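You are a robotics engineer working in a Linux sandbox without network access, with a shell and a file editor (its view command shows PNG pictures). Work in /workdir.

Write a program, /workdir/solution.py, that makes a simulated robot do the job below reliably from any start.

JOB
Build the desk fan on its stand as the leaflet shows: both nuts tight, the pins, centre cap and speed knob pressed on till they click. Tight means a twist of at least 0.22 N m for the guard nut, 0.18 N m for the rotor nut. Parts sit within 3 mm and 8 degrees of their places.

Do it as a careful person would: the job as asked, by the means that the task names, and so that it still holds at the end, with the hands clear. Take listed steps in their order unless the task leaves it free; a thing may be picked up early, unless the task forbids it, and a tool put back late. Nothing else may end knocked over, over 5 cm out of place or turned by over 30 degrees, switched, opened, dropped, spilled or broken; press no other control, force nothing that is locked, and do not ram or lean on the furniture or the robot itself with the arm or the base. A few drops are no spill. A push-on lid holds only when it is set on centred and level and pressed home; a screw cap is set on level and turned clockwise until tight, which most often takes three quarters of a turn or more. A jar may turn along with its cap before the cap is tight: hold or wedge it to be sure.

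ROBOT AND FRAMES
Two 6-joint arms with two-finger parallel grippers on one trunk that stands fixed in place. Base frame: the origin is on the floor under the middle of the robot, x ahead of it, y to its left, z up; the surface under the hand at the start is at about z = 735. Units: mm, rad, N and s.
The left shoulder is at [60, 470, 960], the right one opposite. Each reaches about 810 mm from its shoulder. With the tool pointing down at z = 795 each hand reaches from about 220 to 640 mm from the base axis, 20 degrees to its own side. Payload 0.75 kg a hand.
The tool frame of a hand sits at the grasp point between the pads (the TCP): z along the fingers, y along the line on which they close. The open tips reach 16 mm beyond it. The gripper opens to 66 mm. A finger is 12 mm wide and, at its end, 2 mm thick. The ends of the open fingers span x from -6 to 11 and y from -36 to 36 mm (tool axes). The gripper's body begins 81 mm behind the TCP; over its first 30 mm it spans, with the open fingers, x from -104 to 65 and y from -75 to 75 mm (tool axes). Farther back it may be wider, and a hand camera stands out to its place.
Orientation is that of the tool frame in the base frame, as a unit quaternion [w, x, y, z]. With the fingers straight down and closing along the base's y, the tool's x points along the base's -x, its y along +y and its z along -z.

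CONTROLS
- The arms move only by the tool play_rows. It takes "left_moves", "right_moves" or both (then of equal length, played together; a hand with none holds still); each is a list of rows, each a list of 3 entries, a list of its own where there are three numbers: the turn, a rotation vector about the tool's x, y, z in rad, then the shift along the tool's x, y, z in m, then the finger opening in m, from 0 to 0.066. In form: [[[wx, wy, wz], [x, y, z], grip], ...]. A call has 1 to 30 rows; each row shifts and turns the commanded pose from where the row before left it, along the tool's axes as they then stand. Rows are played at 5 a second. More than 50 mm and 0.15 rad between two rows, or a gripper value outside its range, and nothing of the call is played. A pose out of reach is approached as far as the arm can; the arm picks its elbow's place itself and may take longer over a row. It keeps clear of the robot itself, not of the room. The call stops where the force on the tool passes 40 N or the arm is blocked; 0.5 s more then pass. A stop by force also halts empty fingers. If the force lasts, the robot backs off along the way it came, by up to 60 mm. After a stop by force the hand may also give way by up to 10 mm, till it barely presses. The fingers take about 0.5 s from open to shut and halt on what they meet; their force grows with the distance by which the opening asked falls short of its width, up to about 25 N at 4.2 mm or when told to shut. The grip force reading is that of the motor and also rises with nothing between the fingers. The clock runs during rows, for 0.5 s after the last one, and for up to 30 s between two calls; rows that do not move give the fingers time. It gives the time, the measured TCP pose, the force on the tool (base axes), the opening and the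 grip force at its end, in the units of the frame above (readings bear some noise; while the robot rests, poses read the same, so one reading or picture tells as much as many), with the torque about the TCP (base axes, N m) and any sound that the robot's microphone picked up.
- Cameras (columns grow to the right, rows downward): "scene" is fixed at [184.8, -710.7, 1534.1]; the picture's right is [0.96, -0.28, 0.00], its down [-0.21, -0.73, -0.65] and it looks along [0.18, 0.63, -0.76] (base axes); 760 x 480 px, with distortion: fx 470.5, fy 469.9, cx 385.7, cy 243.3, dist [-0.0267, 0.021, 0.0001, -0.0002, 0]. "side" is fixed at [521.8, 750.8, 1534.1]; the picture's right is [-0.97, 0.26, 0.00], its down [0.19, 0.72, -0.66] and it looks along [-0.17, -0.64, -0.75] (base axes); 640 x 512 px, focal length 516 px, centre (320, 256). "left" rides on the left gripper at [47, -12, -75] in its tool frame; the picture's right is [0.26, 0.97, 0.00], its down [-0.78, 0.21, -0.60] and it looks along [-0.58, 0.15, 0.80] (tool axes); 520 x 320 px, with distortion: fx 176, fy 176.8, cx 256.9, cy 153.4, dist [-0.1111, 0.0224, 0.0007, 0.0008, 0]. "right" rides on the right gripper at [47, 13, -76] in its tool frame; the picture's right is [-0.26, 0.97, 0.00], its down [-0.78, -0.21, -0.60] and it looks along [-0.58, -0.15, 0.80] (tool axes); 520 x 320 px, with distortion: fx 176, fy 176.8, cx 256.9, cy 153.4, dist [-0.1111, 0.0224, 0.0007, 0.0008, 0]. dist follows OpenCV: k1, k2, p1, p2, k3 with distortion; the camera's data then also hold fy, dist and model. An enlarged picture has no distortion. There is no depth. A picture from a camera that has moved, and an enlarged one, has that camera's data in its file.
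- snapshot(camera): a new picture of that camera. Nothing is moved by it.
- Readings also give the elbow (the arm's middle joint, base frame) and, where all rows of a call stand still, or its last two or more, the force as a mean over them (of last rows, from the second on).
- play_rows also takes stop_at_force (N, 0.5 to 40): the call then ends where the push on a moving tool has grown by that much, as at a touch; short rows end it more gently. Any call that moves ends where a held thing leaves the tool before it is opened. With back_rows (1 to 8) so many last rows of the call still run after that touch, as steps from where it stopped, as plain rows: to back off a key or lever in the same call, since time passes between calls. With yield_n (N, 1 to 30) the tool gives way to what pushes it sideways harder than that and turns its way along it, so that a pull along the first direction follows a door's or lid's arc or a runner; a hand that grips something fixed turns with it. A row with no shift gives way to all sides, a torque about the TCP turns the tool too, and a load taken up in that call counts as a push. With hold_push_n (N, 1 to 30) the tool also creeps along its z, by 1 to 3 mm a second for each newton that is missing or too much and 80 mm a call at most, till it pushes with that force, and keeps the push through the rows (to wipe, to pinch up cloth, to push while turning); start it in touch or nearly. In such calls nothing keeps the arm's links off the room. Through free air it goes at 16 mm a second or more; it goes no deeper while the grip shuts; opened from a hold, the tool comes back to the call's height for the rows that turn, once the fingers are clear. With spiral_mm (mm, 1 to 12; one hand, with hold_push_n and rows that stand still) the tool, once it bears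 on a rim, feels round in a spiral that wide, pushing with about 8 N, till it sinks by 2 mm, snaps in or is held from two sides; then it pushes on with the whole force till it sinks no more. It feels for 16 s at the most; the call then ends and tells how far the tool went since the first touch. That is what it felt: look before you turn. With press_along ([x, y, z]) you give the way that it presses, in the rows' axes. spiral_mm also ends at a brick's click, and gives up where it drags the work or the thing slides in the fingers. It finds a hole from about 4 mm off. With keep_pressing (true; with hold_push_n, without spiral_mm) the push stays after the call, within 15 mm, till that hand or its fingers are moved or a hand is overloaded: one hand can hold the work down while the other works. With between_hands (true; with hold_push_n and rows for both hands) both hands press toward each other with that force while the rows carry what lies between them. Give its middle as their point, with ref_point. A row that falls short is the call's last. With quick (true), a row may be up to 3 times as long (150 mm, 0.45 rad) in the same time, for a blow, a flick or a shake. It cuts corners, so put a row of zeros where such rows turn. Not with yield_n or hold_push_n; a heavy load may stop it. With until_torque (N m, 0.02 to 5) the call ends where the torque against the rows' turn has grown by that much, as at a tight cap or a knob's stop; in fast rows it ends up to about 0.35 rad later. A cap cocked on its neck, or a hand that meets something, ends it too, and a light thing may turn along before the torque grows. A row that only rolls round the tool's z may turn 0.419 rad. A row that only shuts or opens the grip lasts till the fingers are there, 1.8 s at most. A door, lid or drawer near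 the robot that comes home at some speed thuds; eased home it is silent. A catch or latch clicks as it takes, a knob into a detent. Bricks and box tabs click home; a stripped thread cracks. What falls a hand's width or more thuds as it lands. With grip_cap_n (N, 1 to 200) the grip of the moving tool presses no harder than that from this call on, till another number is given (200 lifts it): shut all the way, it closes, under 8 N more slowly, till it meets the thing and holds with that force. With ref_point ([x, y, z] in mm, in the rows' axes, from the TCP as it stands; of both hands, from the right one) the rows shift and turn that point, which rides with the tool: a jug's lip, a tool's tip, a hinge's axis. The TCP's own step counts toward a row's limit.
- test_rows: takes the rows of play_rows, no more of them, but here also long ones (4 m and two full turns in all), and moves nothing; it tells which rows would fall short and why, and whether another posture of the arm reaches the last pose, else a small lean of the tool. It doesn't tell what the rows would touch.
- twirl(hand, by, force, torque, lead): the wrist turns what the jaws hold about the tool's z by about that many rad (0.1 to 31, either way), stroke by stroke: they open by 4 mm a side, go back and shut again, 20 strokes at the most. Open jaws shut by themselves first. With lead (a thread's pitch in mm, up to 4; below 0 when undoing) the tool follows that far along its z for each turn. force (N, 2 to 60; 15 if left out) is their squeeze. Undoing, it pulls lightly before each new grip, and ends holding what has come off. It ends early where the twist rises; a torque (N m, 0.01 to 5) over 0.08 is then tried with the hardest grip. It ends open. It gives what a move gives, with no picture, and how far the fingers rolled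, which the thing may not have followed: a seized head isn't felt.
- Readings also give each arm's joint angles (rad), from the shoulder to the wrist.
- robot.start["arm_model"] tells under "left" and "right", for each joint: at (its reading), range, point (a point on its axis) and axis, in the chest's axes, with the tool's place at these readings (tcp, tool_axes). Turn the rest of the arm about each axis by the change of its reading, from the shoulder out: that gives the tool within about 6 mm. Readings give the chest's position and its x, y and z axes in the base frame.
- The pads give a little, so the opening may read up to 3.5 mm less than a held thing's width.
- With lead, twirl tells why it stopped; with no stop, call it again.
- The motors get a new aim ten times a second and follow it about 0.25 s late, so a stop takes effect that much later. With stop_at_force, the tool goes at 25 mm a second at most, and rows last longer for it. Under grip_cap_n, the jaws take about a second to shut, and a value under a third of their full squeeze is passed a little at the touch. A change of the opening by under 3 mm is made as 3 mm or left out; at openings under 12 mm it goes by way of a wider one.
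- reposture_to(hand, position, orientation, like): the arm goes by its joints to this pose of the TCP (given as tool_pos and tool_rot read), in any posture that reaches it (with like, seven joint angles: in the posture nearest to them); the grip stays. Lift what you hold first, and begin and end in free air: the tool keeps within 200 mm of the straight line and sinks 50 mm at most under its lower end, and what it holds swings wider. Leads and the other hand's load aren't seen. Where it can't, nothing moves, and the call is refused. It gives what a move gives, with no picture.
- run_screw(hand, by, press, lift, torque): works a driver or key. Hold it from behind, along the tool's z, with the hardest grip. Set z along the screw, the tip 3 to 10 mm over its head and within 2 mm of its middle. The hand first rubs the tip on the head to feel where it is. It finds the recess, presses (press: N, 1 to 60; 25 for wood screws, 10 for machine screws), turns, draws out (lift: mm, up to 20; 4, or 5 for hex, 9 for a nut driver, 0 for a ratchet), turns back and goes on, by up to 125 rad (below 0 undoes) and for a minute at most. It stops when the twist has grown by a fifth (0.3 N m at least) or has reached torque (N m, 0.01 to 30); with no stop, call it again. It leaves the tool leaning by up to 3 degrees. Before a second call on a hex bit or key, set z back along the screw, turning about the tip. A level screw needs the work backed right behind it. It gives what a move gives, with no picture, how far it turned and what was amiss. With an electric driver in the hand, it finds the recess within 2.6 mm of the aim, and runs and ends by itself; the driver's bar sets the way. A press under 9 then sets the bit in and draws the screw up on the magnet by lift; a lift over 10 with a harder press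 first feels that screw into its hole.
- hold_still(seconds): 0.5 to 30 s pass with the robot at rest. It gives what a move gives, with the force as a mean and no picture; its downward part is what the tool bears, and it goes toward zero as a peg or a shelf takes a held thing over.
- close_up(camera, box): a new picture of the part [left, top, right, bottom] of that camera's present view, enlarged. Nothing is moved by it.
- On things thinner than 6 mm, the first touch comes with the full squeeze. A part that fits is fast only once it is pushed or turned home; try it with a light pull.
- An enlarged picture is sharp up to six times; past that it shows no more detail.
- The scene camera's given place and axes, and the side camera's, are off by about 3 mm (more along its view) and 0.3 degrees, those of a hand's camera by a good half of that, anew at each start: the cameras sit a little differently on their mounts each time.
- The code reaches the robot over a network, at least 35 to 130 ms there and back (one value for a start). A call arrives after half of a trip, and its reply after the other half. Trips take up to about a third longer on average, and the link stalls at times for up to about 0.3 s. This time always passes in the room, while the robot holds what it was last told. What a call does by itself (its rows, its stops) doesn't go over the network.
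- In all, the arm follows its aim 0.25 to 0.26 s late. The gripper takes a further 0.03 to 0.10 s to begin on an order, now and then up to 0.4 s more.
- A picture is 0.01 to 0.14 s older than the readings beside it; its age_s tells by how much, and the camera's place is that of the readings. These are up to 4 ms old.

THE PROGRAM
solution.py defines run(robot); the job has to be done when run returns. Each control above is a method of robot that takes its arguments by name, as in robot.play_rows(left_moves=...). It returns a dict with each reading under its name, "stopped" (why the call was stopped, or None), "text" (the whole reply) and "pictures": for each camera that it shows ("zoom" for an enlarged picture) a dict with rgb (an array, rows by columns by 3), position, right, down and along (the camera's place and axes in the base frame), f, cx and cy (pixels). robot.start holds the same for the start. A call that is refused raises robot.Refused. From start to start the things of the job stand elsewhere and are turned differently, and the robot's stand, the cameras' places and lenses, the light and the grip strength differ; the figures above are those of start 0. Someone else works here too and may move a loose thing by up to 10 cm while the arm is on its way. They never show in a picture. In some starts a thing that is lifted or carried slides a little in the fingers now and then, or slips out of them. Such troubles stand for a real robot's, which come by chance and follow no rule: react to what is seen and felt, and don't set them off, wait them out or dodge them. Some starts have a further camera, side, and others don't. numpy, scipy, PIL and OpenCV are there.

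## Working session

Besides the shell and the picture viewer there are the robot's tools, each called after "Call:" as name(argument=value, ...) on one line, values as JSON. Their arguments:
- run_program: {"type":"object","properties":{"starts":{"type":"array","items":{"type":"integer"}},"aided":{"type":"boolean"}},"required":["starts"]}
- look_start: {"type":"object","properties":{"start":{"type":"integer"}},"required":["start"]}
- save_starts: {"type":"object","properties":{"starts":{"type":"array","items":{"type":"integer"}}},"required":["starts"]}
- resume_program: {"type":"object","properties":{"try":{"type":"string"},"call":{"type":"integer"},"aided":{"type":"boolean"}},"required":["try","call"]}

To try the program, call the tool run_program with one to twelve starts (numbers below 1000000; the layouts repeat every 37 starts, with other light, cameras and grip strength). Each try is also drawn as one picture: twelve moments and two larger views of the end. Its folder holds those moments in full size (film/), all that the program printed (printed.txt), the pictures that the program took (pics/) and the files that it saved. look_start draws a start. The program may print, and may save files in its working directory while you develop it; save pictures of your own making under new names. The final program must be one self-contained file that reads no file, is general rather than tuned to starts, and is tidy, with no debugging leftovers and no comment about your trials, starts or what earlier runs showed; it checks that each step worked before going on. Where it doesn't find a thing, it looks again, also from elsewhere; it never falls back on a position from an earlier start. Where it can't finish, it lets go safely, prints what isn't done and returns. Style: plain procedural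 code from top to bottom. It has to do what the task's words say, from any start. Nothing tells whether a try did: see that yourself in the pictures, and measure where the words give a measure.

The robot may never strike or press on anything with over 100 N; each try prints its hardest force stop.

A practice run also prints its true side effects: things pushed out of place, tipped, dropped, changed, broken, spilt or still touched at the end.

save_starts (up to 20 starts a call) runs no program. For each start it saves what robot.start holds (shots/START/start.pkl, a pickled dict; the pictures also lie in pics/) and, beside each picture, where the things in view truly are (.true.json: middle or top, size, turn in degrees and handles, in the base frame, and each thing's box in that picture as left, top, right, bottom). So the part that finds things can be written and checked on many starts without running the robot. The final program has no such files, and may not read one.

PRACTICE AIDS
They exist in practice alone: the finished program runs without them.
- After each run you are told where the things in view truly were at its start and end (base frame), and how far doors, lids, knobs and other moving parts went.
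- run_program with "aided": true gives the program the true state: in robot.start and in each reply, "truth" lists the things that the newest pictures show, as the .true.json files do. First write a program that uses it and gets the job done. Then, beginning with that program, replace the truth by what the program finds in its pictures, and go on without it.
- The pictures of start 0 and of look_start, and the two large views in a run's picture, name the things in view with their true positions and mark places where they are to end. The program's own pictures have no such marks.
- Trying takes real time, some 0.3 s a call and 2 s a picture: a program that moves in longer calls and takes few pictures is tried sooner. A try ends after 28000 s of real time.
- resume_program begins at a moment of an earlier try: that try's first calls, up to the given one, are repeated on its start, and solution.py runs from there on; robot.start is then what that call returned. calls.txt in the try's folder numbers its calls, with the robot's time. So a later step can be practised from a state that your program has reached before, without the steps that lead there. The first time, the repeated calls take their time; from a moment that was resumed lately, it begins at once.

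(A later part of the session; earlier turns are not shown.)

```bash
cd /workdir; cat dev/src/30_fitting.py dev/src/40_kinematics.py dev/src/45_belief.py
```

```text
# ---------------------------------------------------------------- fitting a shape's edges to pictures

def view_of(picture, pose=None):
    """A picture with its camera's pose (x right, y down, z along the view)."""
    if pose is None:
        axes = np.array([picture["right"], picture["down"], picture["along"]], float).T
        pose = frame(picture["position"], Rotation.from_matrix(axes).as_matrix())
    return {"rgb": picture["rgb"], "pose": pose, "f": picture["f"], "dist": picture.get("dist"),
            "centre": np.array([picture["cx"], picture["cy"]]) - 0.5, "size": np.array(picture["rgb"].shape[1::-1])}


def project(view, points):
    c = apply(inv(view["pose"]), points)
    xy = c[..., :2] / np.maximum(c[..., 2:], 5.0)
    if view["dist"] is not None:
        r2 = np.minimum((xy ** 2).sum(-1, keepdims=True), 4.0)
        xy = xy * (1 + view["dist"][0] * r2 + view["dist"][1] * r2 ** 2)
    return xy * view["f"] + view["centre"]


def in_view(view, uv, border=3):
    return ((uv > border) & (uv < view["size"] - 1 - border)).all(-1)


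def rays(view, uv):
    xy = (np.asarray(uv, float) - view["centre"]) / view["f"]
    return np.concatenate([xy, np.ones_like(xy[..., :1])], -1) @ view["pose"][:3, :3].T


def on_level(view, uv, z):
    eye, d = view["pose"][:3, 3], rays(view, uv)
    return eye + d * (z - eye[2]) / d[..., 2:]


def gradients(view):
    """Colour gradients relative to the brightness around them, and the strength that mere grain reaches."""
    if "gx" not in view:
        image = cv2.GaussianBlur(view["rgb"].astype(np.float32), (0, 0), 0.9)
        level = 32 * (cv2.blur(cv2.blur(image, (15, 15)), (15, 15)).mean(2, keepdims=True) + 40)
        view["gx"] = cv2.Scharr(image, -1, 1, 0) / level
        view["gy"] = cv2.Scharr(image, -1, 0, 1) / level
        strength = norm(view["gx"][::3, ::3], axis=2)
        view["grain"] = max(float(np.percentile(np.r_[strength[strength > 1e-6], 0], 40)), 0.003)
    return view["gx"], view["gy"], view["grain"]


def edge_distances(view):
    """For each of eight directions, every pixel's distance to the nearest edge of about that direction."""
    if "distance" not in view:
        gx, gy, grain = gradients(view)
        xx, yy, xy = (gx * gx).sum(2), (gy * gy).sum(2), (gx * gy).sum(2)
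        angle = 0.5 * np.arctan2(2 * xy, xx - yy)
        strength = np.minimum(np.sqrt(xx + yy) / grain, 300) * 100
        edges = cv2.Canny((strength * np.cos(angle)).astype(np.int16), (strength * np.sin(angle)).astype(np.int16),
                          330, 600, L2gradient=True) > 0
        view["distance"] = np.array([
            cv2.distanceTransform(np.uint8(~(edges & (abs(wrap(angle - k * PI / 8, PI)) < 0.36))), cv2.DIST_L2, 3)
            for k in range(8)])
    return view["distance"]


def sample(shape, X, view, screen=None, spacing=5.0, most=700):
    """Points on the shape's visible edges: place and direction in the shape's frame, and weight."""
    eye = apply(inv(X), view["pose"][:3, 3])
    edges = outline_from(shape, eye)
    a, b = project(view, apply(X, edges[:, :3])), project(view, apply(X, edges[:, 3:6]))
    near = ((np.maximum(a, b) > 0) & (np.minimum(a, b) < view["size"])).all(1) & (edges[:, 6] > 0)
    length = np.minimum(norm(a - b, axis=1), 800) * near * np.sqrt(edges[:, 6])
    total = np.cumsum(length)
    marks = np.arange(spacing / 2, total[-1], max(spacing, total[-1] / (3 * most)))
    index = np.searchsorted(total, marks)
    share = (1 - (total[index] - marks) / length[index])[:, None]
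    points = edges[index, :3] * (1 - share) + edges[index, 3:6] * share
    outer = apply(X, points)
    keep = np.flatnonzero(in_view(view, project(view, outer)) & (apply(inv(view["pose"]), outer)[:, 2] > 20))
    keep = keep[~hidden(shape, points[keep], eye)]
    if screen is not None:
        keep = keep[~hidden(screen, outer[keep], view["pose"][:3, 3], 0.3)]
    keep = keep[np.linspace(0, len(keep) - 1, min(most, len(keep))).astype(int)]
    index = index[keep]
    return {"P": points[keep], "D": unit(edges[index, 3:6] - edges[index, :3]), "w": np.sqrt(edges[index, 6]),
            "index": index, "share": share[keep]}


def imaged(marks, X, view):
    """Where the sampled points fall in the picture, their edges' normals, and how a nudge of X moves them."""
    points = apply(X, marks["P"])
    c = apply(inv(view["pose"]), points)
    depth = np.maximum(c[:, 2], 5.0)
    A = (np.eye(2, 3) - (c[:, :2] / depth[:, None])[:, :, None] * [0, 0, 1]) @ view["pose"][:3, :3].T
    A *= (view["f"] / depth)[:, None, None]
    tangent = unit(np.einsum("nij,nj->ni", A, marks["D"] @ X[:3, :3].T))
    J = np.concatenate([A, np.cross((points - X[:3, 3])[:, None], A)], 2)
    return c[:, :2] / depth[:, None] * view["f"] + view["centre"], tangent[:, ::-1] * [1, -1], J


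def nearest_edges(view, uv, normal, reach):
    """The offset of the likeliest edge along each normal, and how clear it is (0 to 1)."""
    gx, gy, grain = gradients(view)
    d = np.arange(-reach - 1, reach + 1.01, 0.5)
    slope = 0
    for aside in (-1.5, 0, 1.5):
        at = np.float32(uv[:, None] + d[:, None] * normal[:, None] + aside * (normal[:, ::-1] * [1, -1])[:, None])
        slope = slope + sum(cv2.remap(g, at, None, cv2.INTER_LINEAR) * normal[:, k, None, None]
                            for k, g in enumerate((gx, gy))) / 3
    g = cv2.GaussianBlur(norm(slope, axis=2), (3, 1), 0)
    before, here, after = g[:, :-2], g[:, 1:-1], g[:, 2:]
    clear = here ** 3 / (here ** 3 + (3.5 * grain) ** 3) * ((here >= before) & (here > after))
    k = (clear * here ** 0.3 * np.exp(-(d[1:-1] / reach) ** 2 * 1.5)).argmax(1)
    n = np.arange(len(uv))
    bend = np.minimum(before[n, k] - 2 * here[n, k] + after[n, k], -1e-9)
    return d[1:-1][k] + np.clip(0.25 * (before[n, k] - after[n, k]) / bend, -0.5, 0.5), clear[n, k]


def search(shape, X, cov, views, screen=None, tries=1500):
    """The pose near X, within cov, whose edges lie closest to edges in the pictures."""
    random = np.random.default_rng(0)
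    seen = [(view, sample(shape, X, view, screen, 4.0, 260 // len(views))) for view in views]
    seen = [(view, marks) for view, marks in seen if len(marks["w"]) > 3]
    if not seen:
        return X
    root = np.linalg.cholesky(cov + 1e-12 * np.eye(6))
    best, cloud = np.zeros(6), np.eye(6)
    for turn in range(6):
        z = best + random.standard_normal((tries * (3 if turn == 0 else 1), 6)) @ np.linalg.cholesky(cloud).T
        z[0] = best
        Y = nudged(X, root @ best)
        score, weight = 0, 0
        for view, marks in seen:
            uv, normal, J = imaged(marks, Y, view)
            shift = np.float32(J @ root).reshape(-1, 6) @ np.float32(z - best).T
            blur = np.clip(0.22 * np.sqrt((shift[:, :100] ** 2).mean()), 1.3, 9.0)
            u = np.clip(np.float32(uv[:, :1] + 0.5) + shift[0::2], 0, view["size"][0] - 1).astype(np.int32)
            v = np.clip(np.float32(uv[:, 1:] + 0.5) + shift[1::2], 0, view["size"][1] - 1).astype(np.int32)
            way = np.round(np.arctan2(normal[:, 1], normal[:, 0]) * 8 / PI).astype(int) % 8
            distance = edge_distances(view)[way[:, None], v, u]
            score = score + marks["w"] @ (1 / (1 + (distance / blur) ** 2))
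            weight += marks["w"].sum()
        order = np.argsort(0.002 * (z ** 2).sum(1) - score / weight)
        best = z[order[0]]
        away = z[order[:40]] - best
        cloud = 0.6 * away.T @ away / 40 + 0.04 * cloud
    return nudged(X, root @ best)


def refine(shape, X, prior, cov, views, screen=None, reaches=(5, 4, 3, 2.5, 2.5, 2.5)):
    """Least squares on the edge offsets. Gives the pose, what the pictures tell about it, and the share of the
    edges that was found."""
    stiffness = np.linalg.inv(cov + 1e-12 * np.eye(6))
    for turn, reach in enumerate(reaches):
        if turn in (0, 3):
            seen = [(view, sample(shape, X, view, screen)) for view in views]
        H, pull, found, count = np.zeros((6, 6)), np.zeros(6), 0.0, 0.0
        for view, marks in seen:
            if len(marks["w"]):
                uv, normal, J = imaged(marks, X, view)
                J = np.einsum("ni,nij->nj", normal, J)
                offset, clear = nearest_edges(view, uv, normal, reach)
                w = marks["w"] * clear / (1 + (offset / (0.3 * reach)) ** 2) ** 2
                H += (J.T * w) @ J / EDGE_NOISE ** 2
                pull += (J.T * w) @ offset / EDGE_NOISE ** 2
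                found += marks["w"] @ (clear * (abs(offset) < 1.3))
                count += marks["w"].sum()
        pull += H @ gap(prior, X)
        step = np.linalg.solve(H + stiffness, pull)
        X = nudged(prior, step)
    return {"pose": X, "info": H, "pull": pull, "match": found / max(count, 10.0), "count": count,
            "surprise": step @ stiffness @ step}


def fit(shape, X, cov, views, screen=None):
    """The better of the fits begun at X and at what a wide search finds."""
    fits = [refine(shape, Y, X, cov, views, screen) for Y in (X, search(shape, X, cov, views, screen))]
    return max(fits, key=lambda f: f["match"])


# ---------------------------------------------------------------- the arms' geometry

HANDS = ("left", "right")
SIDE = {"left": 1, "right": -1}
SHOULDER = {hand: np.array([60.0, 470.0 * SIDE[hand], 960.0]) for hand in HANDS}
UPPER_ARM, ELBOW_SET, FOREARM, WRIST_TO_TCP = 305.94, np.arctan2(60, 300), 300.0, 200.0
TIP = np.array([3.0, 0.0, 15.0])  # where the fingers pinch, in the tool's frame
NAIL = np.array([7.0, 0.0, 16.0])  # the corner of the shut fingertips
LOWEST = np.array([-3.02, -1.78, 0.28, -3.02, 0.23, -3.02])
HIGHEST = np.array([3.02, 1.19, 3.02, 3.02, 2.12, 3.02])
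SAG = np.array([0, -11, 3, 0, -2.5, 0]) / 1000  # a joint's aim less its reading, in the middle of its play
STIFFNESS = np.array([70, 250, 300, 20, 100, 5])  # N m / rad


def play_at(q):
    """How far each joint's aim may stray before friction lets it move; the shoulder's grows with its load."""
    reach = UPPER_ARM * np.sin(q[1] + ELBOW_SET) + FOREARM * np.sin(q[1] + q[2])
    return np.array([2, 1.7 + 0.026 * abs(reach), 6.4, 3, 3.6, 1.8]) / 1000


def linkage(hand, q):
    """The tool's pose, and a point on each joint's axis with the axis' direction."""
    s = -SIDE[hand]
    base = about_z(s * q[0])
    fore = base @ about_y(q[1] + q[2])
    rolled = fore @ about_z(s * q[3])
    R = rolled @ about_y(q[4]) @ about_z(s * q[5])
    elbow = SHOULDER[hand] + UPPER_ARM * (base @ about_y(q[1] + ELBOW_SET))[:, 2]
    wrist = elbow + FOREARM * fore[:, 2]
    points = np.array([SHOULDER[hand], SHOULDER[hand], elbow, wrist, wrist, wrist])
    axes = np.array([s * base[:, 2], base[:, 1], base[:, 1], s * fore[:, 2], rolled[:, 1], s * R[:, 2]])
    return frame(wrist + WRIST_TO_TCP * R[:, 2], R), points, axes


def tool_at(hand, q):
    return linkage(hand, q)[0]


def jacobian(hand, q, point=None):
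    """How each joint nudges a pose at point (the TCP if left out) that rides with the tool."""
    T, points, axes = linkage(hand, q)
    return np.r_[np.cross(axes, (T[:3, 3] if point is None else point) - points).T, axes.T]


def joints_for(hand, T):
    """The joint angles that put the tool at T, or at each of many poses; NaN where the arm is too short."""
    s = -SIDE[hand]
    x, y, z = np.moveaxis(T[..., :3, 3] - WRIST_TO_TCP * T[..., :3, 2] - SHOULDER[hand], -1, 0)
    cos = (x * x + y * y + z * z - UPPER_ARM ** 2 - FOREARM ** 2) / (2 * UPPER_ARM * FOREARM)
    bend, turn = np.arccos(np.where(abs(cos) <= 1, cos, np.nan)), np.arctan2(y, x)
    lean = np.arctan2(np.hypot(x, y), z) - np.arctan2(FOREARM * np.sin(bend), UPPER_ARM + FOREARM * cos)
    pitch = lean + bend
    along = np.stack([np.sin(pitch) * np.cos(turn), np.sin(pitch) * np.sin(turn), np.cos(pitch)], -1)
    across = np.stack([-np.sin(turn), np.cos(turn), 0 * turn], -1)
    M = np.stack([np.cross(across, along), across, along], -2) @ T[..., :3, :3]
    return np.stack([s * turn, lean - ELBOW_SET, bend + ELBOW_SET, s * np.arctan2(M[..., 1, 2], M[..., 0, 2]),
                     np.arccos(np.clip(M[..., 2, 2], -1, 1)), s * np.arctan2(M[..., 2, 1], -M[..., 2, 0])], -1)


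def pointing(p, yaw=0.0, tilt=0.0):
    """A tool pose with the fingers down; at yaw 0 they close along y, and tilt swings them toward +x."""
    return frame(p, about_z(yaw) @ about_y(PI - tilt))


def read_pose(reply, hand):
    w, x, y, z = reply[hand + "_tool_rot"]
    return frame(reply[hand + "_tool_pos"], Rotation.from_quat([x, y, z, w]).as_matrix())


def read_joints(reply, hand):
    return np.delete(np.array(reply[hand + "_joint angles"], float), 2)


def row_between(A, B, opening):
    step = inv(A) @ B
    return [rotvec(step).tolist(), (step[:3, 3] / 1000).tolist(), float(np.clip(opening, 0, 66)) / 1000]


def finger_corners(opening, side):
    sections = ((16, -1.2, 8.4, -0.2, 2), (-20, -13.4, 15.8, 2.9, 16), (-42, -27, 26, 4.5, 24), (-81, -27, 26, 5, 24))
    return np.array([(x, side * (opening / 2 + y), z) for z, x0, x1, y0, y1 in sections
                     for x in (x0, x1) for y in (y0, y1)])


def finger_shape(opening):
    """The fingers as their own camera sees them: two solids, and the outline of their tips."""
    shape = new_shape()
    for side in (-1, 1):
        planes = np.unique(ConvexHull(finger_corners(opening, side)).equations.round(6), axis=0)
        shape["blocks"].append(planes * [1, 1, 1, -1])
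        line = np.array([(15.76, 15.7, -20), (8.38, 0.22, 16.16), (-1.13, -0.3, 14.73), (-15.07, 3.44, -25)])
        line = (line + (0, opening / 2, 0)) * (1, side, 1)
        add_edges(shape, line[:-1], line[1:])
    return shape


# ---------------------------------------------------------------- where everything is: one Kalman filter
# Each node has a pose in its parent's frame (None is the room). A hand hangs on its arm's six unknown joint
# offsets, a hand camera and a held part on the hand, and a mounted part on the stand.

SLACK = spread(0.8, 0.2)  # what the joint offsets leave unexplained
SLACK_FADES = 0.7  # rad of joint travel


def add_node(name, parent, pose, cov, **more):
    NODES[name] = {"parent": parent, "pose": pose, "slot": slice(len(JOB.cov), len(JOB.cov) + 6), **more}
    JOB.cov = block_diag(JOB.cov, cov)


def put_node(name, parent, pose, cov):
    """Forgets what was known of the node and begins anew."""
    node = NODES[name]
    node.update(parent=parent, pose=pose)
    JOB.cov[node["slot"]], JOB.cov[:, node["slot"]] = 0, 0
    JOB.cov[node["slot"], node["slot"]] = cov


def located(name):
    """A node's pose in the room, and how the filter's state nudges it."""
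    if name is None:
        return np.eye(4), np.zeros((6, len(JOB.cov)))
    node = NODES[name]
    outer, A = located(node["parent"])
    if "hand" in node:
        q = ARMS[node["hand"]]["q"] + node["pose"]
        A[:, node["slot"]] = jacobian(node["hand"], q)
        return tool_at(node["hand"], q), A
    X = outer @ node["pose"]
    A = lever(X[:3, 3] - outer[:3, 3]) @ A
    A[:, node["slot"]] += block_diag(outer[:3, :3], outer[:3, :3])
    return X, A


def where(name):
    return located(name)[0]


def relative(name, other):
    """A node's pose in the room, and how the state nudges it against the other node."""
    (X, A), (Y, B) = located(name), located(other)
    return X, A - lever(X[:3, 3] - Y[:3, 3]) @ B


def learn(A, info, pull):
    """Takes in a measurement of the nudge A @ state, given as its information and information times value."""
    gain = JOB.cov @ A.T @ np.linalg.inv(np.eye(6) + info @ A @ JOB.cov @ A.T)
    step = gain @ pull
    JOB.cov = JOB.cov - gain @ info @ A @ JOB.cov
    JOB.cov = (JOB.cov + JOB.cov.T) / 2
    for node in NODES.values():
        part = step[node["slot"]]
        node["pose"] = node["pose"] + part if "hand" in node else nudged(node["pose"], part)


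def pin_down(name, other, pose, cov):
    """Takes in that a node stands at pose in the other's frame, within cov in that frame's axes."""
    (X, A), Y = relative(name, other), where(other)
    info = np.linalg.inv(turned(cov, Y[:3, :3]))
    learn(A, info, info @ gap(X, Y @ pose))


def hang(name, parent):
    """From now on the node rides with this parent."""
    (X, A), Y, slot = relative(name, parent), where(parent), NODES[name]["slot"]
    F = np.eye(len(JOB.cov))
    F[slot] = block_diag(Y[:3, :3].T, Y[:3, :3].T) @ A
    JOB.cov = F @ JOB.cov @ F.T
    NODES[name].update(parent=parent, pose=inv(Y) @ X)


def loosen(name, cov):
    """The node may have moved by cov, in its parent's axes."""
    JOB.cov[NODES[name]["slot"], NODES[name]["slot"]] += cov


def take_readings(reply):
    JOB.clicks += any(line.startswith("heard") and "snap" in line for line in reply["text"].split("\n"))
    for hand, arm in ARMS.items():
        q, rough = joints_for(hand, read_pose(reply, hand)), read_joints(reply, hand)
        q = q if abs(q - rough).max() < 0.05 else rough
        keep, node = np.exp(-norm((q - arm["q"]) * [1, 1, 1, 1, 1, 0.5]) / SLACK_FADES), NODES[hand]
        node["pose"] = nudged(np.eye(4), keep * gap(np.eye(4), node["pose"]))
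        JOB.cov[node["slot"]] *= keep
        JOB.cov[:, node["slot"]] *= keep
        loosen(hand, (1 - keep ** 2) * SLACK)
        twist = read_pose(reply, hand)[:3, 2] @ reply[hand + "_torque"]
        arm.update(q=q, width=reply[hand + "_grip_width"], twist=twist)
        arm["force"] = np.array(reply[hand + "_force"])  # dev


def begin(robot):
    JOB.robot = robot
    for hand in HANDS:
        T = read_pose(robot.start, hand)
        q = joints_for(hand, T)
        ARMS[hand] = {"q": q, "aim": q + SAG, "side": np.zeros(6), "opening": 66.0}
        at_tips = jacobian(hand, joints_for(hand, pointing((400, 150 * SIDE[hand], JOB.table + 100))))[:3] / 6
        offsets = np.linalg.inv(np.diag((np.array([2, 2, 2.5, 3, 3, 3]) * DEG) ** -2) + at_tips.T @ at_tips)
        add_node(hand + " arm", None, np.zeros(6), offsets, hand=hand)
        add_node(hand, hand + " arm", np.eye(4), SLACK)
    for name, picture in robot.start["pictures"].items():
        CAMERAS[name] = view_of(picture)
        if name in HANDS:
            mount = inv(read_pose(robot.start, name)) @ CAMERAS[name]["pose"]
            add_node(name + " camera", name, mount, spread(1.8, 0.2))
        else:
            add_node(name + " camera", None, CAMERAS[name]["pose"], spread(4, 0.3))
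    take_readings(robot.start)
```

```bash
cd /workdir; cat dev/src/50_motion.py dev/src/55_looking.py dev/src/57_survey.py
```

```text
# ---------------------------------------------------------------- moving an arm

# the joints that a small correction may move together
JOINT_SETS = ([0, 1, 2, 3, 4, 5], [0, 2, 3, 4, 5], [0, 1, 3, 4, 5], [0, 3, 4, 5], [0, 2, 5], [2, 4], [0, 5])


def joints_to(hand, T, slack=0.0):
    """What the joints will read when the tool truly stands at T; NaN where they pass their limits by over slack."""
    q = joints_for(hand, T @ inv(NODES[hand]["pose"])) - NODES[hand + " arm"]["pose"]
    return np.where(((q > LOWEST - slack) & (q < HIGHEST + slack)).all(-1, keepdims=True), q, np.nan)


def true_tool(hand, q):
    return tool_at(hand, q + NODES[hand + " arm"]["pose"]) @ NODES[hand]["pose"]


def between(A, B, step=10.0):
    """Poses on the straight way from A to B, without A."""
    way = gap(A, B)
    n = int(np.ceil(max(norm(way[:3]) / step, norm(way[3:]) * 250 / step, 1e-6)))
    return [nudged(A, way * k / n) for k in range(1, n + 1)]


def send(hand, aims, opening=None, **options):
    """Plays joint aims, split into rows that are short enough."""
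    arm, rows = ARMS[hand], []
    arm["opening"] = arm["opening"] if opening is None else opening
    for aim in aims:
        for n in itertools.count(1):
            poses = [tool_at(hand, arm["aim"] + (aim - arm["aim"]) * k / n) for k in range(n + 1)]
            piece = [row_between(A, B, arm["opening"]) for A, B in zip(poses, poses[1:])]
            if all(norm(turn) < 0.145 and norm(shift) < 0.045 for turn, shift, _ in piece):
                break
        rows, arm["aim"] = rows + piece, aim
    for k in range(0, len(rows), 30):
        reply = JOB.robot.play_rows(**{hand + "_moves": rows[k:k + 30]}, **options)
        take_readings(reply)
        if reply["stopped"]:
            arm["aim"] = arm["q"]
            break
    return reply


def rebase(hand, known=False):
    """In free air the aim lies within the joints' play, on a side that may be known; all beyond is drift."""
    arm, play = ARMS[hand], play_at(ARMS[hand]["q"])
    arm["side"] = np.where(known, arm["side"], np.clip((arm["aim"] - arm["q"] - SAG) / play, -1, 1))
    arm["aim"] = arm["q"] + SAG + arm["side"] * play


def lead(hand, path, opening=None, rest=0):
    """Leads the joints along a path of readings, with aims that are ahead of it by their play."""
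    arm, aims = ARMS[hand], []
    for last, q in zip([arm["q"]] + path, path):
        arm["side"] = arm["side"] + np.clip(abs(q - last) / 0.002, 0, 1) * (np.sign(q - last) - arm["side"])
        aims.append(q + SAG + arm["side"] * play_at(q))
    return send(hand, aims + aims[-1:] * rest, opening)


def follow(hand, path, opening=None, rest=0):
    """Moves through free air."""
    arm, start = ARMS[hand], ARMS[hand]["q"]
    reply = lead(hand, path, opening, rest)
    if reply["stopped"]:
        raise Trouble(f"the {hand} arm was stopped: {reply['stopped']}")
    if len(path) == 1:
        arm["side"] = np.sign(arm["q"] - start)
    unlikely = np.maximum(play_at(arm["q"]) - arm["side"] * (arm["aim"] - arm["q"] - SAG), 0)
    rebase(hand, abs(arm["q"] - start) > 0.0015 + 0.25 * unlikely)
    if "out of reach" in reply["text"] and norm(gap(tool_at(hand, arm["q"]), tool_at(hand, path[-1]))[:3]) > 5:
        raise Trouble(f"the {hand} arm fell short")


def path_through(hand, poses):
    path = joints_to(hand, np.array(poses), 0.06)
    if np.isnan(path).any():
        raise Trouble(f"out of the {hand} arm's reach")
    return list(path)


def slide_to(hand, T, step=15.0, opening=None, rest=0):
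    return follow(hand, path_through(hand, between(where(hand), T, step)), opening, rest)


def push_to(hand, T, step=3.0):
    """Like slide_to, but the tool may be held back on its way."""
    lead(hand, path_through(hand, between(where(hand), T, step)), rest=1)


def bear(hand, force, point=TIP, sideways=(0, 0)):
    """Makes the soft joints press this point of the tool down, and sideways, with so many N and with nothing else."""
    arm = ARMS[hand]
    J = jacobian(hand, arm["q"], apply(tool_at(hand, arm["q"]), point))[:3]
    twist = np.r_[sideways, -force] @ J / 1000 / STIFFNESS
    arm["side"] = np.clip(2 * twist / play_at(arm["q"]), -1, 1)
    aim = arm["q"] + SAG + arm["side"] * play_at(arm["q"]) + twist
    rows = 1 + int(norm(gap(tool_at(hand, arm["aim"]), tool_at(hand, aim))[:3]) / 6)
    return send(hand, [*np.linspace(arm["aim"], aim, rows + 1)[1:], aim])


def press(hand, point, forces, sink, over=None):
    """Bears down with one force after the other, till something clicks, or the tool's point has sunk by so many mm
    or slips aside. The point may be kept over a place."""
    start = apply(where(hand), point)
    for force in forces:
        now = apply(where(hand), point)
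        astray = (now - (start if over is None else over))[:2]
        if JOB.clicks or start[2] - now[2] >= sink or norm(astray) > 4:
            break
        if bear(hand, force, point, -1.2 * astray * (over is not None))["stopped"]:
            break
        say("bear", force, ARMS[hand]["force"], apply(where(hand), point) - (start if over is None else over))  # dev


def settle(hand, T, within=(0.7, 1.5, 0.8), point=(0, 0, 0)):
    """Corrects the tool until its point is at T within so many mm sideways, mm in height and degrees. Gives up where
    something holds the tool up."""
    arm, heights = ARMS[hand], [0, 0]
    weights = 1 / np.array([within[0]] * 2 + [within[1]] + [within[2] * DEG] * 3)
    for _ in range(6):
        miss = gap(where(hand) @ frame(point), T @ frame(point))
        if norm(miss[:3]) > 20:
            raise Trouble(f"the {hand} hand is far from where it should be")
        if norm(miss[:2]) < within[0] and abs(miss[2]) < within[1] and norm(miss[3:]) < within[2] * DEG:
            return True
        heights.append(-miss[2])
        if min(heights[-3:]) > within[1] and heights[-1] > 0.7 * heights[-3]:
            break
        miss[2] *= not -within[1] < miss[2] < 0
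        J = jacobian(hand, arm["q"], apply(tool_at(hand, arm["q"]), point)) * weights[:, None]
        steps, costs = np.zeros((len(JOINT_SETS), 6)), []
        for step, free in zip(steps, JOINT_SETS):
            step[free] = np.linalg.solve(J[:, free].T @ J[:, free] + np.eye(len(free)) / 0.03 ** 2,
                                         J[:, free].T @ (miss * weights))
            doubt = (0.15 * play_at(arm["q"]) * abs(np.sign(step) - arm["side"]) + 0.0004) * (step != 0)
            costs.append(norm(miss * weights - J @ step) ** 2 + norm(J * doubt) ** 2)
        follow(hand, [arm["q"] + 0.8 * steps[np.argmin(costs)]])
    return False


def set_fingers(hand, opening, wait=2, **options):
    return send(hand, [ARMS[hand]["aim"]] * wait, opening, **options)


# ---------------------------------------------------------------- looking

def shape_of(name):
    return SHAPES[NODES[name]["kind"]]


def parts():
    return [name for name, node in NODES.items() if "kind" in node]


def mounted():
    return [name for name in parts() if NODES[name]["parent"] not in (None, *HANDS)]


def corners_of(name):
    return apply(where(name), shape_of(name)["edges"][:, :3])


def whole_view(camera):
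    return dict(CAMERAS[camera], pose=where(camera + " camera"))


def zoom(camera, points, margin=0.0):
    """An enlarged picture of the points and margin mm around them, or None if they are out of view."""
    view = whole_view(camera)
    depth = apply(inv(view["pose"]), points)[:, 2]
    uv = project(view, points)[depth > 20]
    if not in_view(view, uv).any():
        return None
    pad = view["f"] * margin / depth[depth > 20].min()
    low, high = np.clip(uv.min(0) - pad, 0, view["size"]), np.clip(uv.max(0) + pad, 0, view["size"])
    half = view["size"] * np.clip(((high - low) / view["size"]).max(), 1 / 6, 1) / 2
    middle = np.clip((low + high) / 2, half, view["size"] - half)
    box = [int(round(v)) for v in (*(middle - half), *(middle + half))]
    picture = JOB.robot.close_up(camera=camera, box=box)["pictures"]["zoom"]
    return dict(view_of(picture, view["pose"]), camera=camera)


def arm_shape(hand):
    """The arm's links and the gripper's body, as far as they hide things from another camera."""
    shape, body = new_shape(), new_shape()
    T, points, _ = linkage(hand, ARMS[hand]["q"] + NODES[hand + " arm"]["pose"])
    for a, b, r in ((points[0] - (0, 0, 150), points[0], 70), (points[0], points[2], 55), (points[2], points[3], 40),
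                    (apply(T, (0, 0, -235)), apply(T, (0, 0, -110)), 42)):
        add_tube(shape, a, b, r)
    for x0, x1, y in ((-30, 30, 76), (-106, 65, 25)):
        add_block(body, rectangle(x0, x1, -y, y, -81), (0, 0, -60))
    return joined((shape, np.eye(4)), (body, T))


def robot_parts(camera):
    """The pairs of shape and pose with which the robot may hide things from the camera."""
    return ([(finger_shape(ARMS[hand]["width"]), where(hand)) for hand in HANDS]
            + [(arm_shape(hand), np.eye(4)) for hand in HANDS if hand != camera])


def screen_for(name, view):
    """All else that may hide the part in this view."""
    eye, target = view["pose"][:3, 3], where(name)[:3, 3]
    placed = robot_parts(view["camera"])
    for other in parts():
        X = where(other)
        share = np.clip((X[:3, 3] - target) @ (eye - target) / norm(eye - target) ** 2, 0, 1)
        sizes = sum(norm(shape_of(n)["edges"][:, :3], axis=1).max() for n in (name, other))
        if other != name and norm(target + share * (eye - target) - X[:3, 3]) < sizes:
            placed.append((shape_of(other), X))
    return joined(*placed)


def measure(name, view, drifts=(), least=0.62, shape=None):
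    """Fits the part in the view and, if it is clearly there, takes that in. Where it fits badly, the part may
    have moved by one of the drifts. Gives the fit, or None."""
    if view is None:
        return None
    view["pose"] = where(view["camera"] + " camera")
    X, A = relative(name, view["camera"] + " camera")
    distance = norm(X[:3, 3] - view["pose"][:3, 3])
    sight = unit(X[:3, 3] - view["pose"][:3, 3])
    size = np.ptp((shape or shape_of(name))["edges"][:, :3], axis=0).max()
    noise = spread(0.12, max(0.15, 20 / size))
    noise[:3, :3] += np.outer(sight, sight) * (max(0.003, 0.25 / size) * distance) ** 2
    if NODES[name].get("kind") in ROUND:
        noise[3:, 3:] += np.outer(X[:3, 2], X[:3, 2]) * 0.1 ** 2
    screen, best = None if shape else screen_for(name, view), {"match": -1}
    for drift in (np.zeros((6, 6)), *drifts):
        cov = A @ JOB.cov @ A.T + turned(drift, where(NODES[name]["parent"])[:3, :3])
        found = fit(shape or shape_of(name), X, 1.5 * cov + noise, [view], screen)
        if best["match"] < 0 or found["match"] > best["match"] + 0.05 or best["surprise"] > 30:
            best = dict(found, drift=drift)
        if best["count"] <= 25 or best["match"] > 0.8 and best["surprise"] < 30:
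            break
    NODES[name]["hidden"] = best["count"] <= 25
    good = best["match"] > least and best["count"] > 25 and best["surprise"] < 40
    seen(name, view, shape or shape_of(name), best, screen, good, X)  # dev
    if good:
        loosen(name, best["drift"])
        damp = np.linalg.inv(np.eye(6) + best["info"] @ noise)
        learn(relative(name, view["camera"] + " camera")[1], damp @ best["info"], damp @ best["pull"])
    return best if good else None


def look(camera, name, *drifts, least=0.62):
    A = relative(name, camera + " camera")[1]
    doubt = np.sqrt(np.trace((A @ JOB.cov @ A.T + sum(drifts[:1]))[:3, :3]))
    return measure(name, zoom(camera, corners_of(name), 3 + 2 * doubt), drifts, least)


def on_top(mm, deg):
    """How a thing may drift that stays on what it rests on."""
    return spread((mm, mm, 0), (0, 0, deg))


def fixed_cameras():
    return [camera for camera in CAMERAS if camera not in HANDS]


def find_own_fingers(hand):
    """Where the hand's camera sits, from the outline of the open fingers."""
    shape = dict(finger_shape(ARMS[hand]["width"]), blocks=[])
    return measure(hand, zoom(hand, apply(where(hand), shape["edges"][:, :3]), 3), (), 0.6, shape)


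# ---------------------------------------------------------------- finding the parts on the table

CORNER, CELL, CELLS = np.array([150, -640]), np.array([350, 272]), (2, 5)  # the table is searched cell by cell
GRID = np.moveaxis(np.indices(CELL * CELLS), 0, -1) + CORNER
# kind: how many there are; a mark (place, ring radius, colour, radius and colour of a ring around it); yaws to try
LOOKS = {"stand": (1, (0, 0, 96), 15, "dark", 31, "white", np.arange(18) * 20),
         "rear guard": (1, (0, 0, 43), 89, "white", 116, "wood", np.arange(6) * 15),
         "front guard": (1, (0, 0, 16), 89, "white", 116, "wood", np.arange(6) * 15),
         "rack": (1, (0, 0, 18), 14, "black", 72, "wood", np.arange(9) * 20),
         "cover": (1, (0, 0, 15), 21, "teal", 36, "wood", [0]),
         "blade": (4, (40, -5, 9), 12, "teal", 30, "wood", np.arange(12) * 30),
         "cap": (1, (0, 0, 10), 14, "teal", 26, "wood", [0]),
         "hub": (1, (0, 0, 18), 22, "white", 36, "wood", np.arange(3) * 30),
         "guard nut": (1, (0, 0, 12), 21, "grey", 34, "wood", [0]),
         "rotor nut": (1, (0, 0, 18), 9, "grey", 21, "wood", [0]),
         "knob": (1, (0, 0, 15), 9, "black", 20, "wood", [0]),
         "spacer": (1, (0, 0, 7), 7.5, "brass", 17, "wood", [0]),
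         "pin": (4, (0, 0, 6), 3.5, "orange", 14, "wood", np.arange(8) * 45)}


def grown(mask, by):
    return cv2.distanceTransform(np.uint8(~mask), cv2.DIST_L2, 3) <= by * 1.001


def top_view(camera, eye, tiles):
    """The tiles as one picture that looks straight down from the eye, with a pixel for each mm of the table."""
    points = np.dstack([GRID, np.full(GRID.shape[:2], JOB.table + 8)])
    rgb, inmost = np.zeros(points.shape, np.uint8), np.zeros(GRID.shape[:2])
    for tile in tiles:
        uv = np.float32(project(tile, points))
        inside = np.minimum(uv, tile["size"] - 1 - uv).min(-1)
        rgb[inside > inmost] = np.maximum(cv2.remap(tile["rgb"], uv, None, cv2.INTER_LINEAR), 1)[inside > inmost]
        inmost = np.maximum(inmost, inside)
    masks = colours_in(rgb)
    bare = masks["wood"] & masks["bright"]
    if camera == "scene":
        JOB.edge = CORNER[0] + np.argmax(bare.mean(1) > 0.4 * bare.mean(1).max())
    return dict(masks, filled=grown(~bare, 2), camera=camera, rgb=rgb, size=(CELL * CELLS)[::-1], dist=None,
                pose=frame(eye, np.array([[0, 1, 0], [1, 0, 0], [0, 0, -1]])), f=eye[2] - JOB.table - 8,
                centre=(eye[:2] - CORNER)[::-1])


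def scan(camera):
    view, tiles = whole_view(camera), []
    eye = view["pose"][:3, 3]
    for cell in np.ndindex(CELLS):
        (x0, y0), (x1, y1) = CORNER + CELL * cell, CORNER + CELL * cell + CELL
        corners = rectangle(x0, x1, y0, y1, JOB.table + 8)
        if camera not in HANDS or norm(corners.mean(0) - eye) < 560:
            tiles.append(zoom(camera, corners, 2))
    return top_view(camera, eye, [tile for tile in tiles if tile])


def colours_in(rgb):
    """A mask for each colour, judged against the table's wood so that the light and the camera do not matter."""
    r, g, b = np.moveaxis(np.log(cv2.blur(np.float32(rgb), (3, 3)) + 6), -1, 0)
    warm = (r - g > 0.06) & (b - g < -0.15) & (g > 3.7)
    red, blue, light = (x - np.median(np.r_[x[warm], 0]) for x in (r - g, b - g, g))
    plain = (abs(red + 0.25) < 0.13) & (blue > 0.22) & (rgb[..., 1] > 0)
    return {"wood": (abs(red) < 0.1) & (abs(blue) < 0.18) & (light > -1.1),
            "teal": (red < -0.45) & (abs(blue - 0.32) < 0.17), "brass": (blue < -0.2) & (red < 0.3),
            "orange": (red > 0.2) & (blue < 0.05) & (blue > -2.8 * red),
            "white": plain & (light > 0.22), "dark": plain & (light < 0.22),
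            "grey": plain & (abs(light + 0.15) < 0.45), "black": plain & (light < -0.35), "bright": light > -0.5}


def ring_mean(mask, radius):
    n = int(radius + 3)
    kernel = np.float32(np.maximum(2 - abs(np.hypot(*np.mgrid[-n:n + 1, -n:n + 1]) - radius), 0))
    return cv2.filter2D(np.float32(mask), -1, kernel / kernel.sum(), borderType=cv2.BORDER_CONSTANT)


def restings(kind):
    """How a part may rest on the table, at the origin. A pin lies, or stands on its head after a fall."""
    if kind == "pin":
        return [frame((0, 0, JOB.table + 6.45), about_y(PI / 2)), frame((0, 0, JOB.table + 11.6), about_y(PI))]
    return [upright(z=JOB.table)]


def trial_poses(kind):
    """The poses from which a part is searched for, with its mark over the origin."""
    _, mark, *_, yaws = LOOKS[kind]
    usual, *others = (moved(X, -apply(X, mark) * (1, 1, 0)) for X in restings(kind))
    return [upright(yaw=yaw * DEG) @ usual for yaw in yaws] + others


def marks_in(view, kind):
    """Where the kind's mark shows in the top view, the clearest first."""
    _, mark, inner, colour, outer, around, _ = LOOKS[kind]
    z = apply(restings(kind)[0], mark)[2]
    scale = view["f"] / (view["pose"][2, 3] - z)
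    inside, outside = ring_mean(view[colour], inner * scale), ring_mean(view[around], outer * scale)
    score = cv2.GaussianBlur(inside * (0.4 + outside), (0, 0), 2)
    peaks = (score == cv2.dilate(score, np.ones((int(min(outer, 30)) | 1,) * 2))) & (inside > 0.4) & (outside > 0.22)
    return on_level(view, np.argwhere(peaks)[np.argsort(-score[peaks]), ::-1], z)


def pose_at(view, kind, seed, screen):
    """The best fit of a part of that kind that has its mark near the seed, if about half of it shows."""
    _, mark, *_, yaws = LOOKS[kind]
    reach, turn = (28, 28, 1.5) if kind == "rack" else (5, 5, 1.5), np.ptp(yaws[:2]) / 2.5 + 0.1
    fits = []
    for X in trial_poses(kind):
        arm = X[:3, :3] @ mark
        X, cov = frame(seed - arm, X[:3, :3]), carried(spread(reach, (0.4, 0.4, turn)), -arm)
        start = search(SHAPES[kind], X, cov, [view], screen, 400)
        found = refine(SHAPES[kind], start, X, cov * 2, [view], screen, (4, 3, 2.5, 2.5))
        shown, whole = (sample(SHAPES[kind], found["pose"], view, cover, 1.5)["P"] for cover in (screen, None))
        u, v = np.round(project(view, apply(found["pose"], shown))).astype(int).T
        filled = view["filled"][v, u].sum() / max(len(u), len(whole) / 2, 1)
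        fits.append(dict(found, match=found["match"] * filled ** 2 * (0.85 if is_upside_down(X) else 1)))
    return max(fits, key=lambda f: f["match"] * min(f["count"], 20))


def sightings(view, kind, wanted, taken):
    """Up to so many poses of parts of that kind in the top view, apart from the taken pairs of shape and pose."""
    screen, seeds = joined(*taken, *robot_parts(view["camera"])), marks_in(view, kind)
    seeds = seeds[(distances(joined(*taken), seeds) > 4) & (seeds[:, 0] > JOB.edge - 25)]
    found = []
    for seed in seeds[:wanted + 4]:
        if all(norm(apply(f["pose"], LOOKS[kind][1]) - seed) > 20 for f in found):
            f = pose_at(view, kind, seed, screen)
            say("  seed", kind, seed.round(), round(f["match"], 2), round(f["count"]))  # dev
            found += [f] if f["match"] > 0.6 and f["count"] > 10 else []
        if sum(f["match"] > 0.8 for f in found) == wanted:
            break
    return [f["pose"] for f in sorted(found, key=lambda f: -f["match"])[:wanted]]
```

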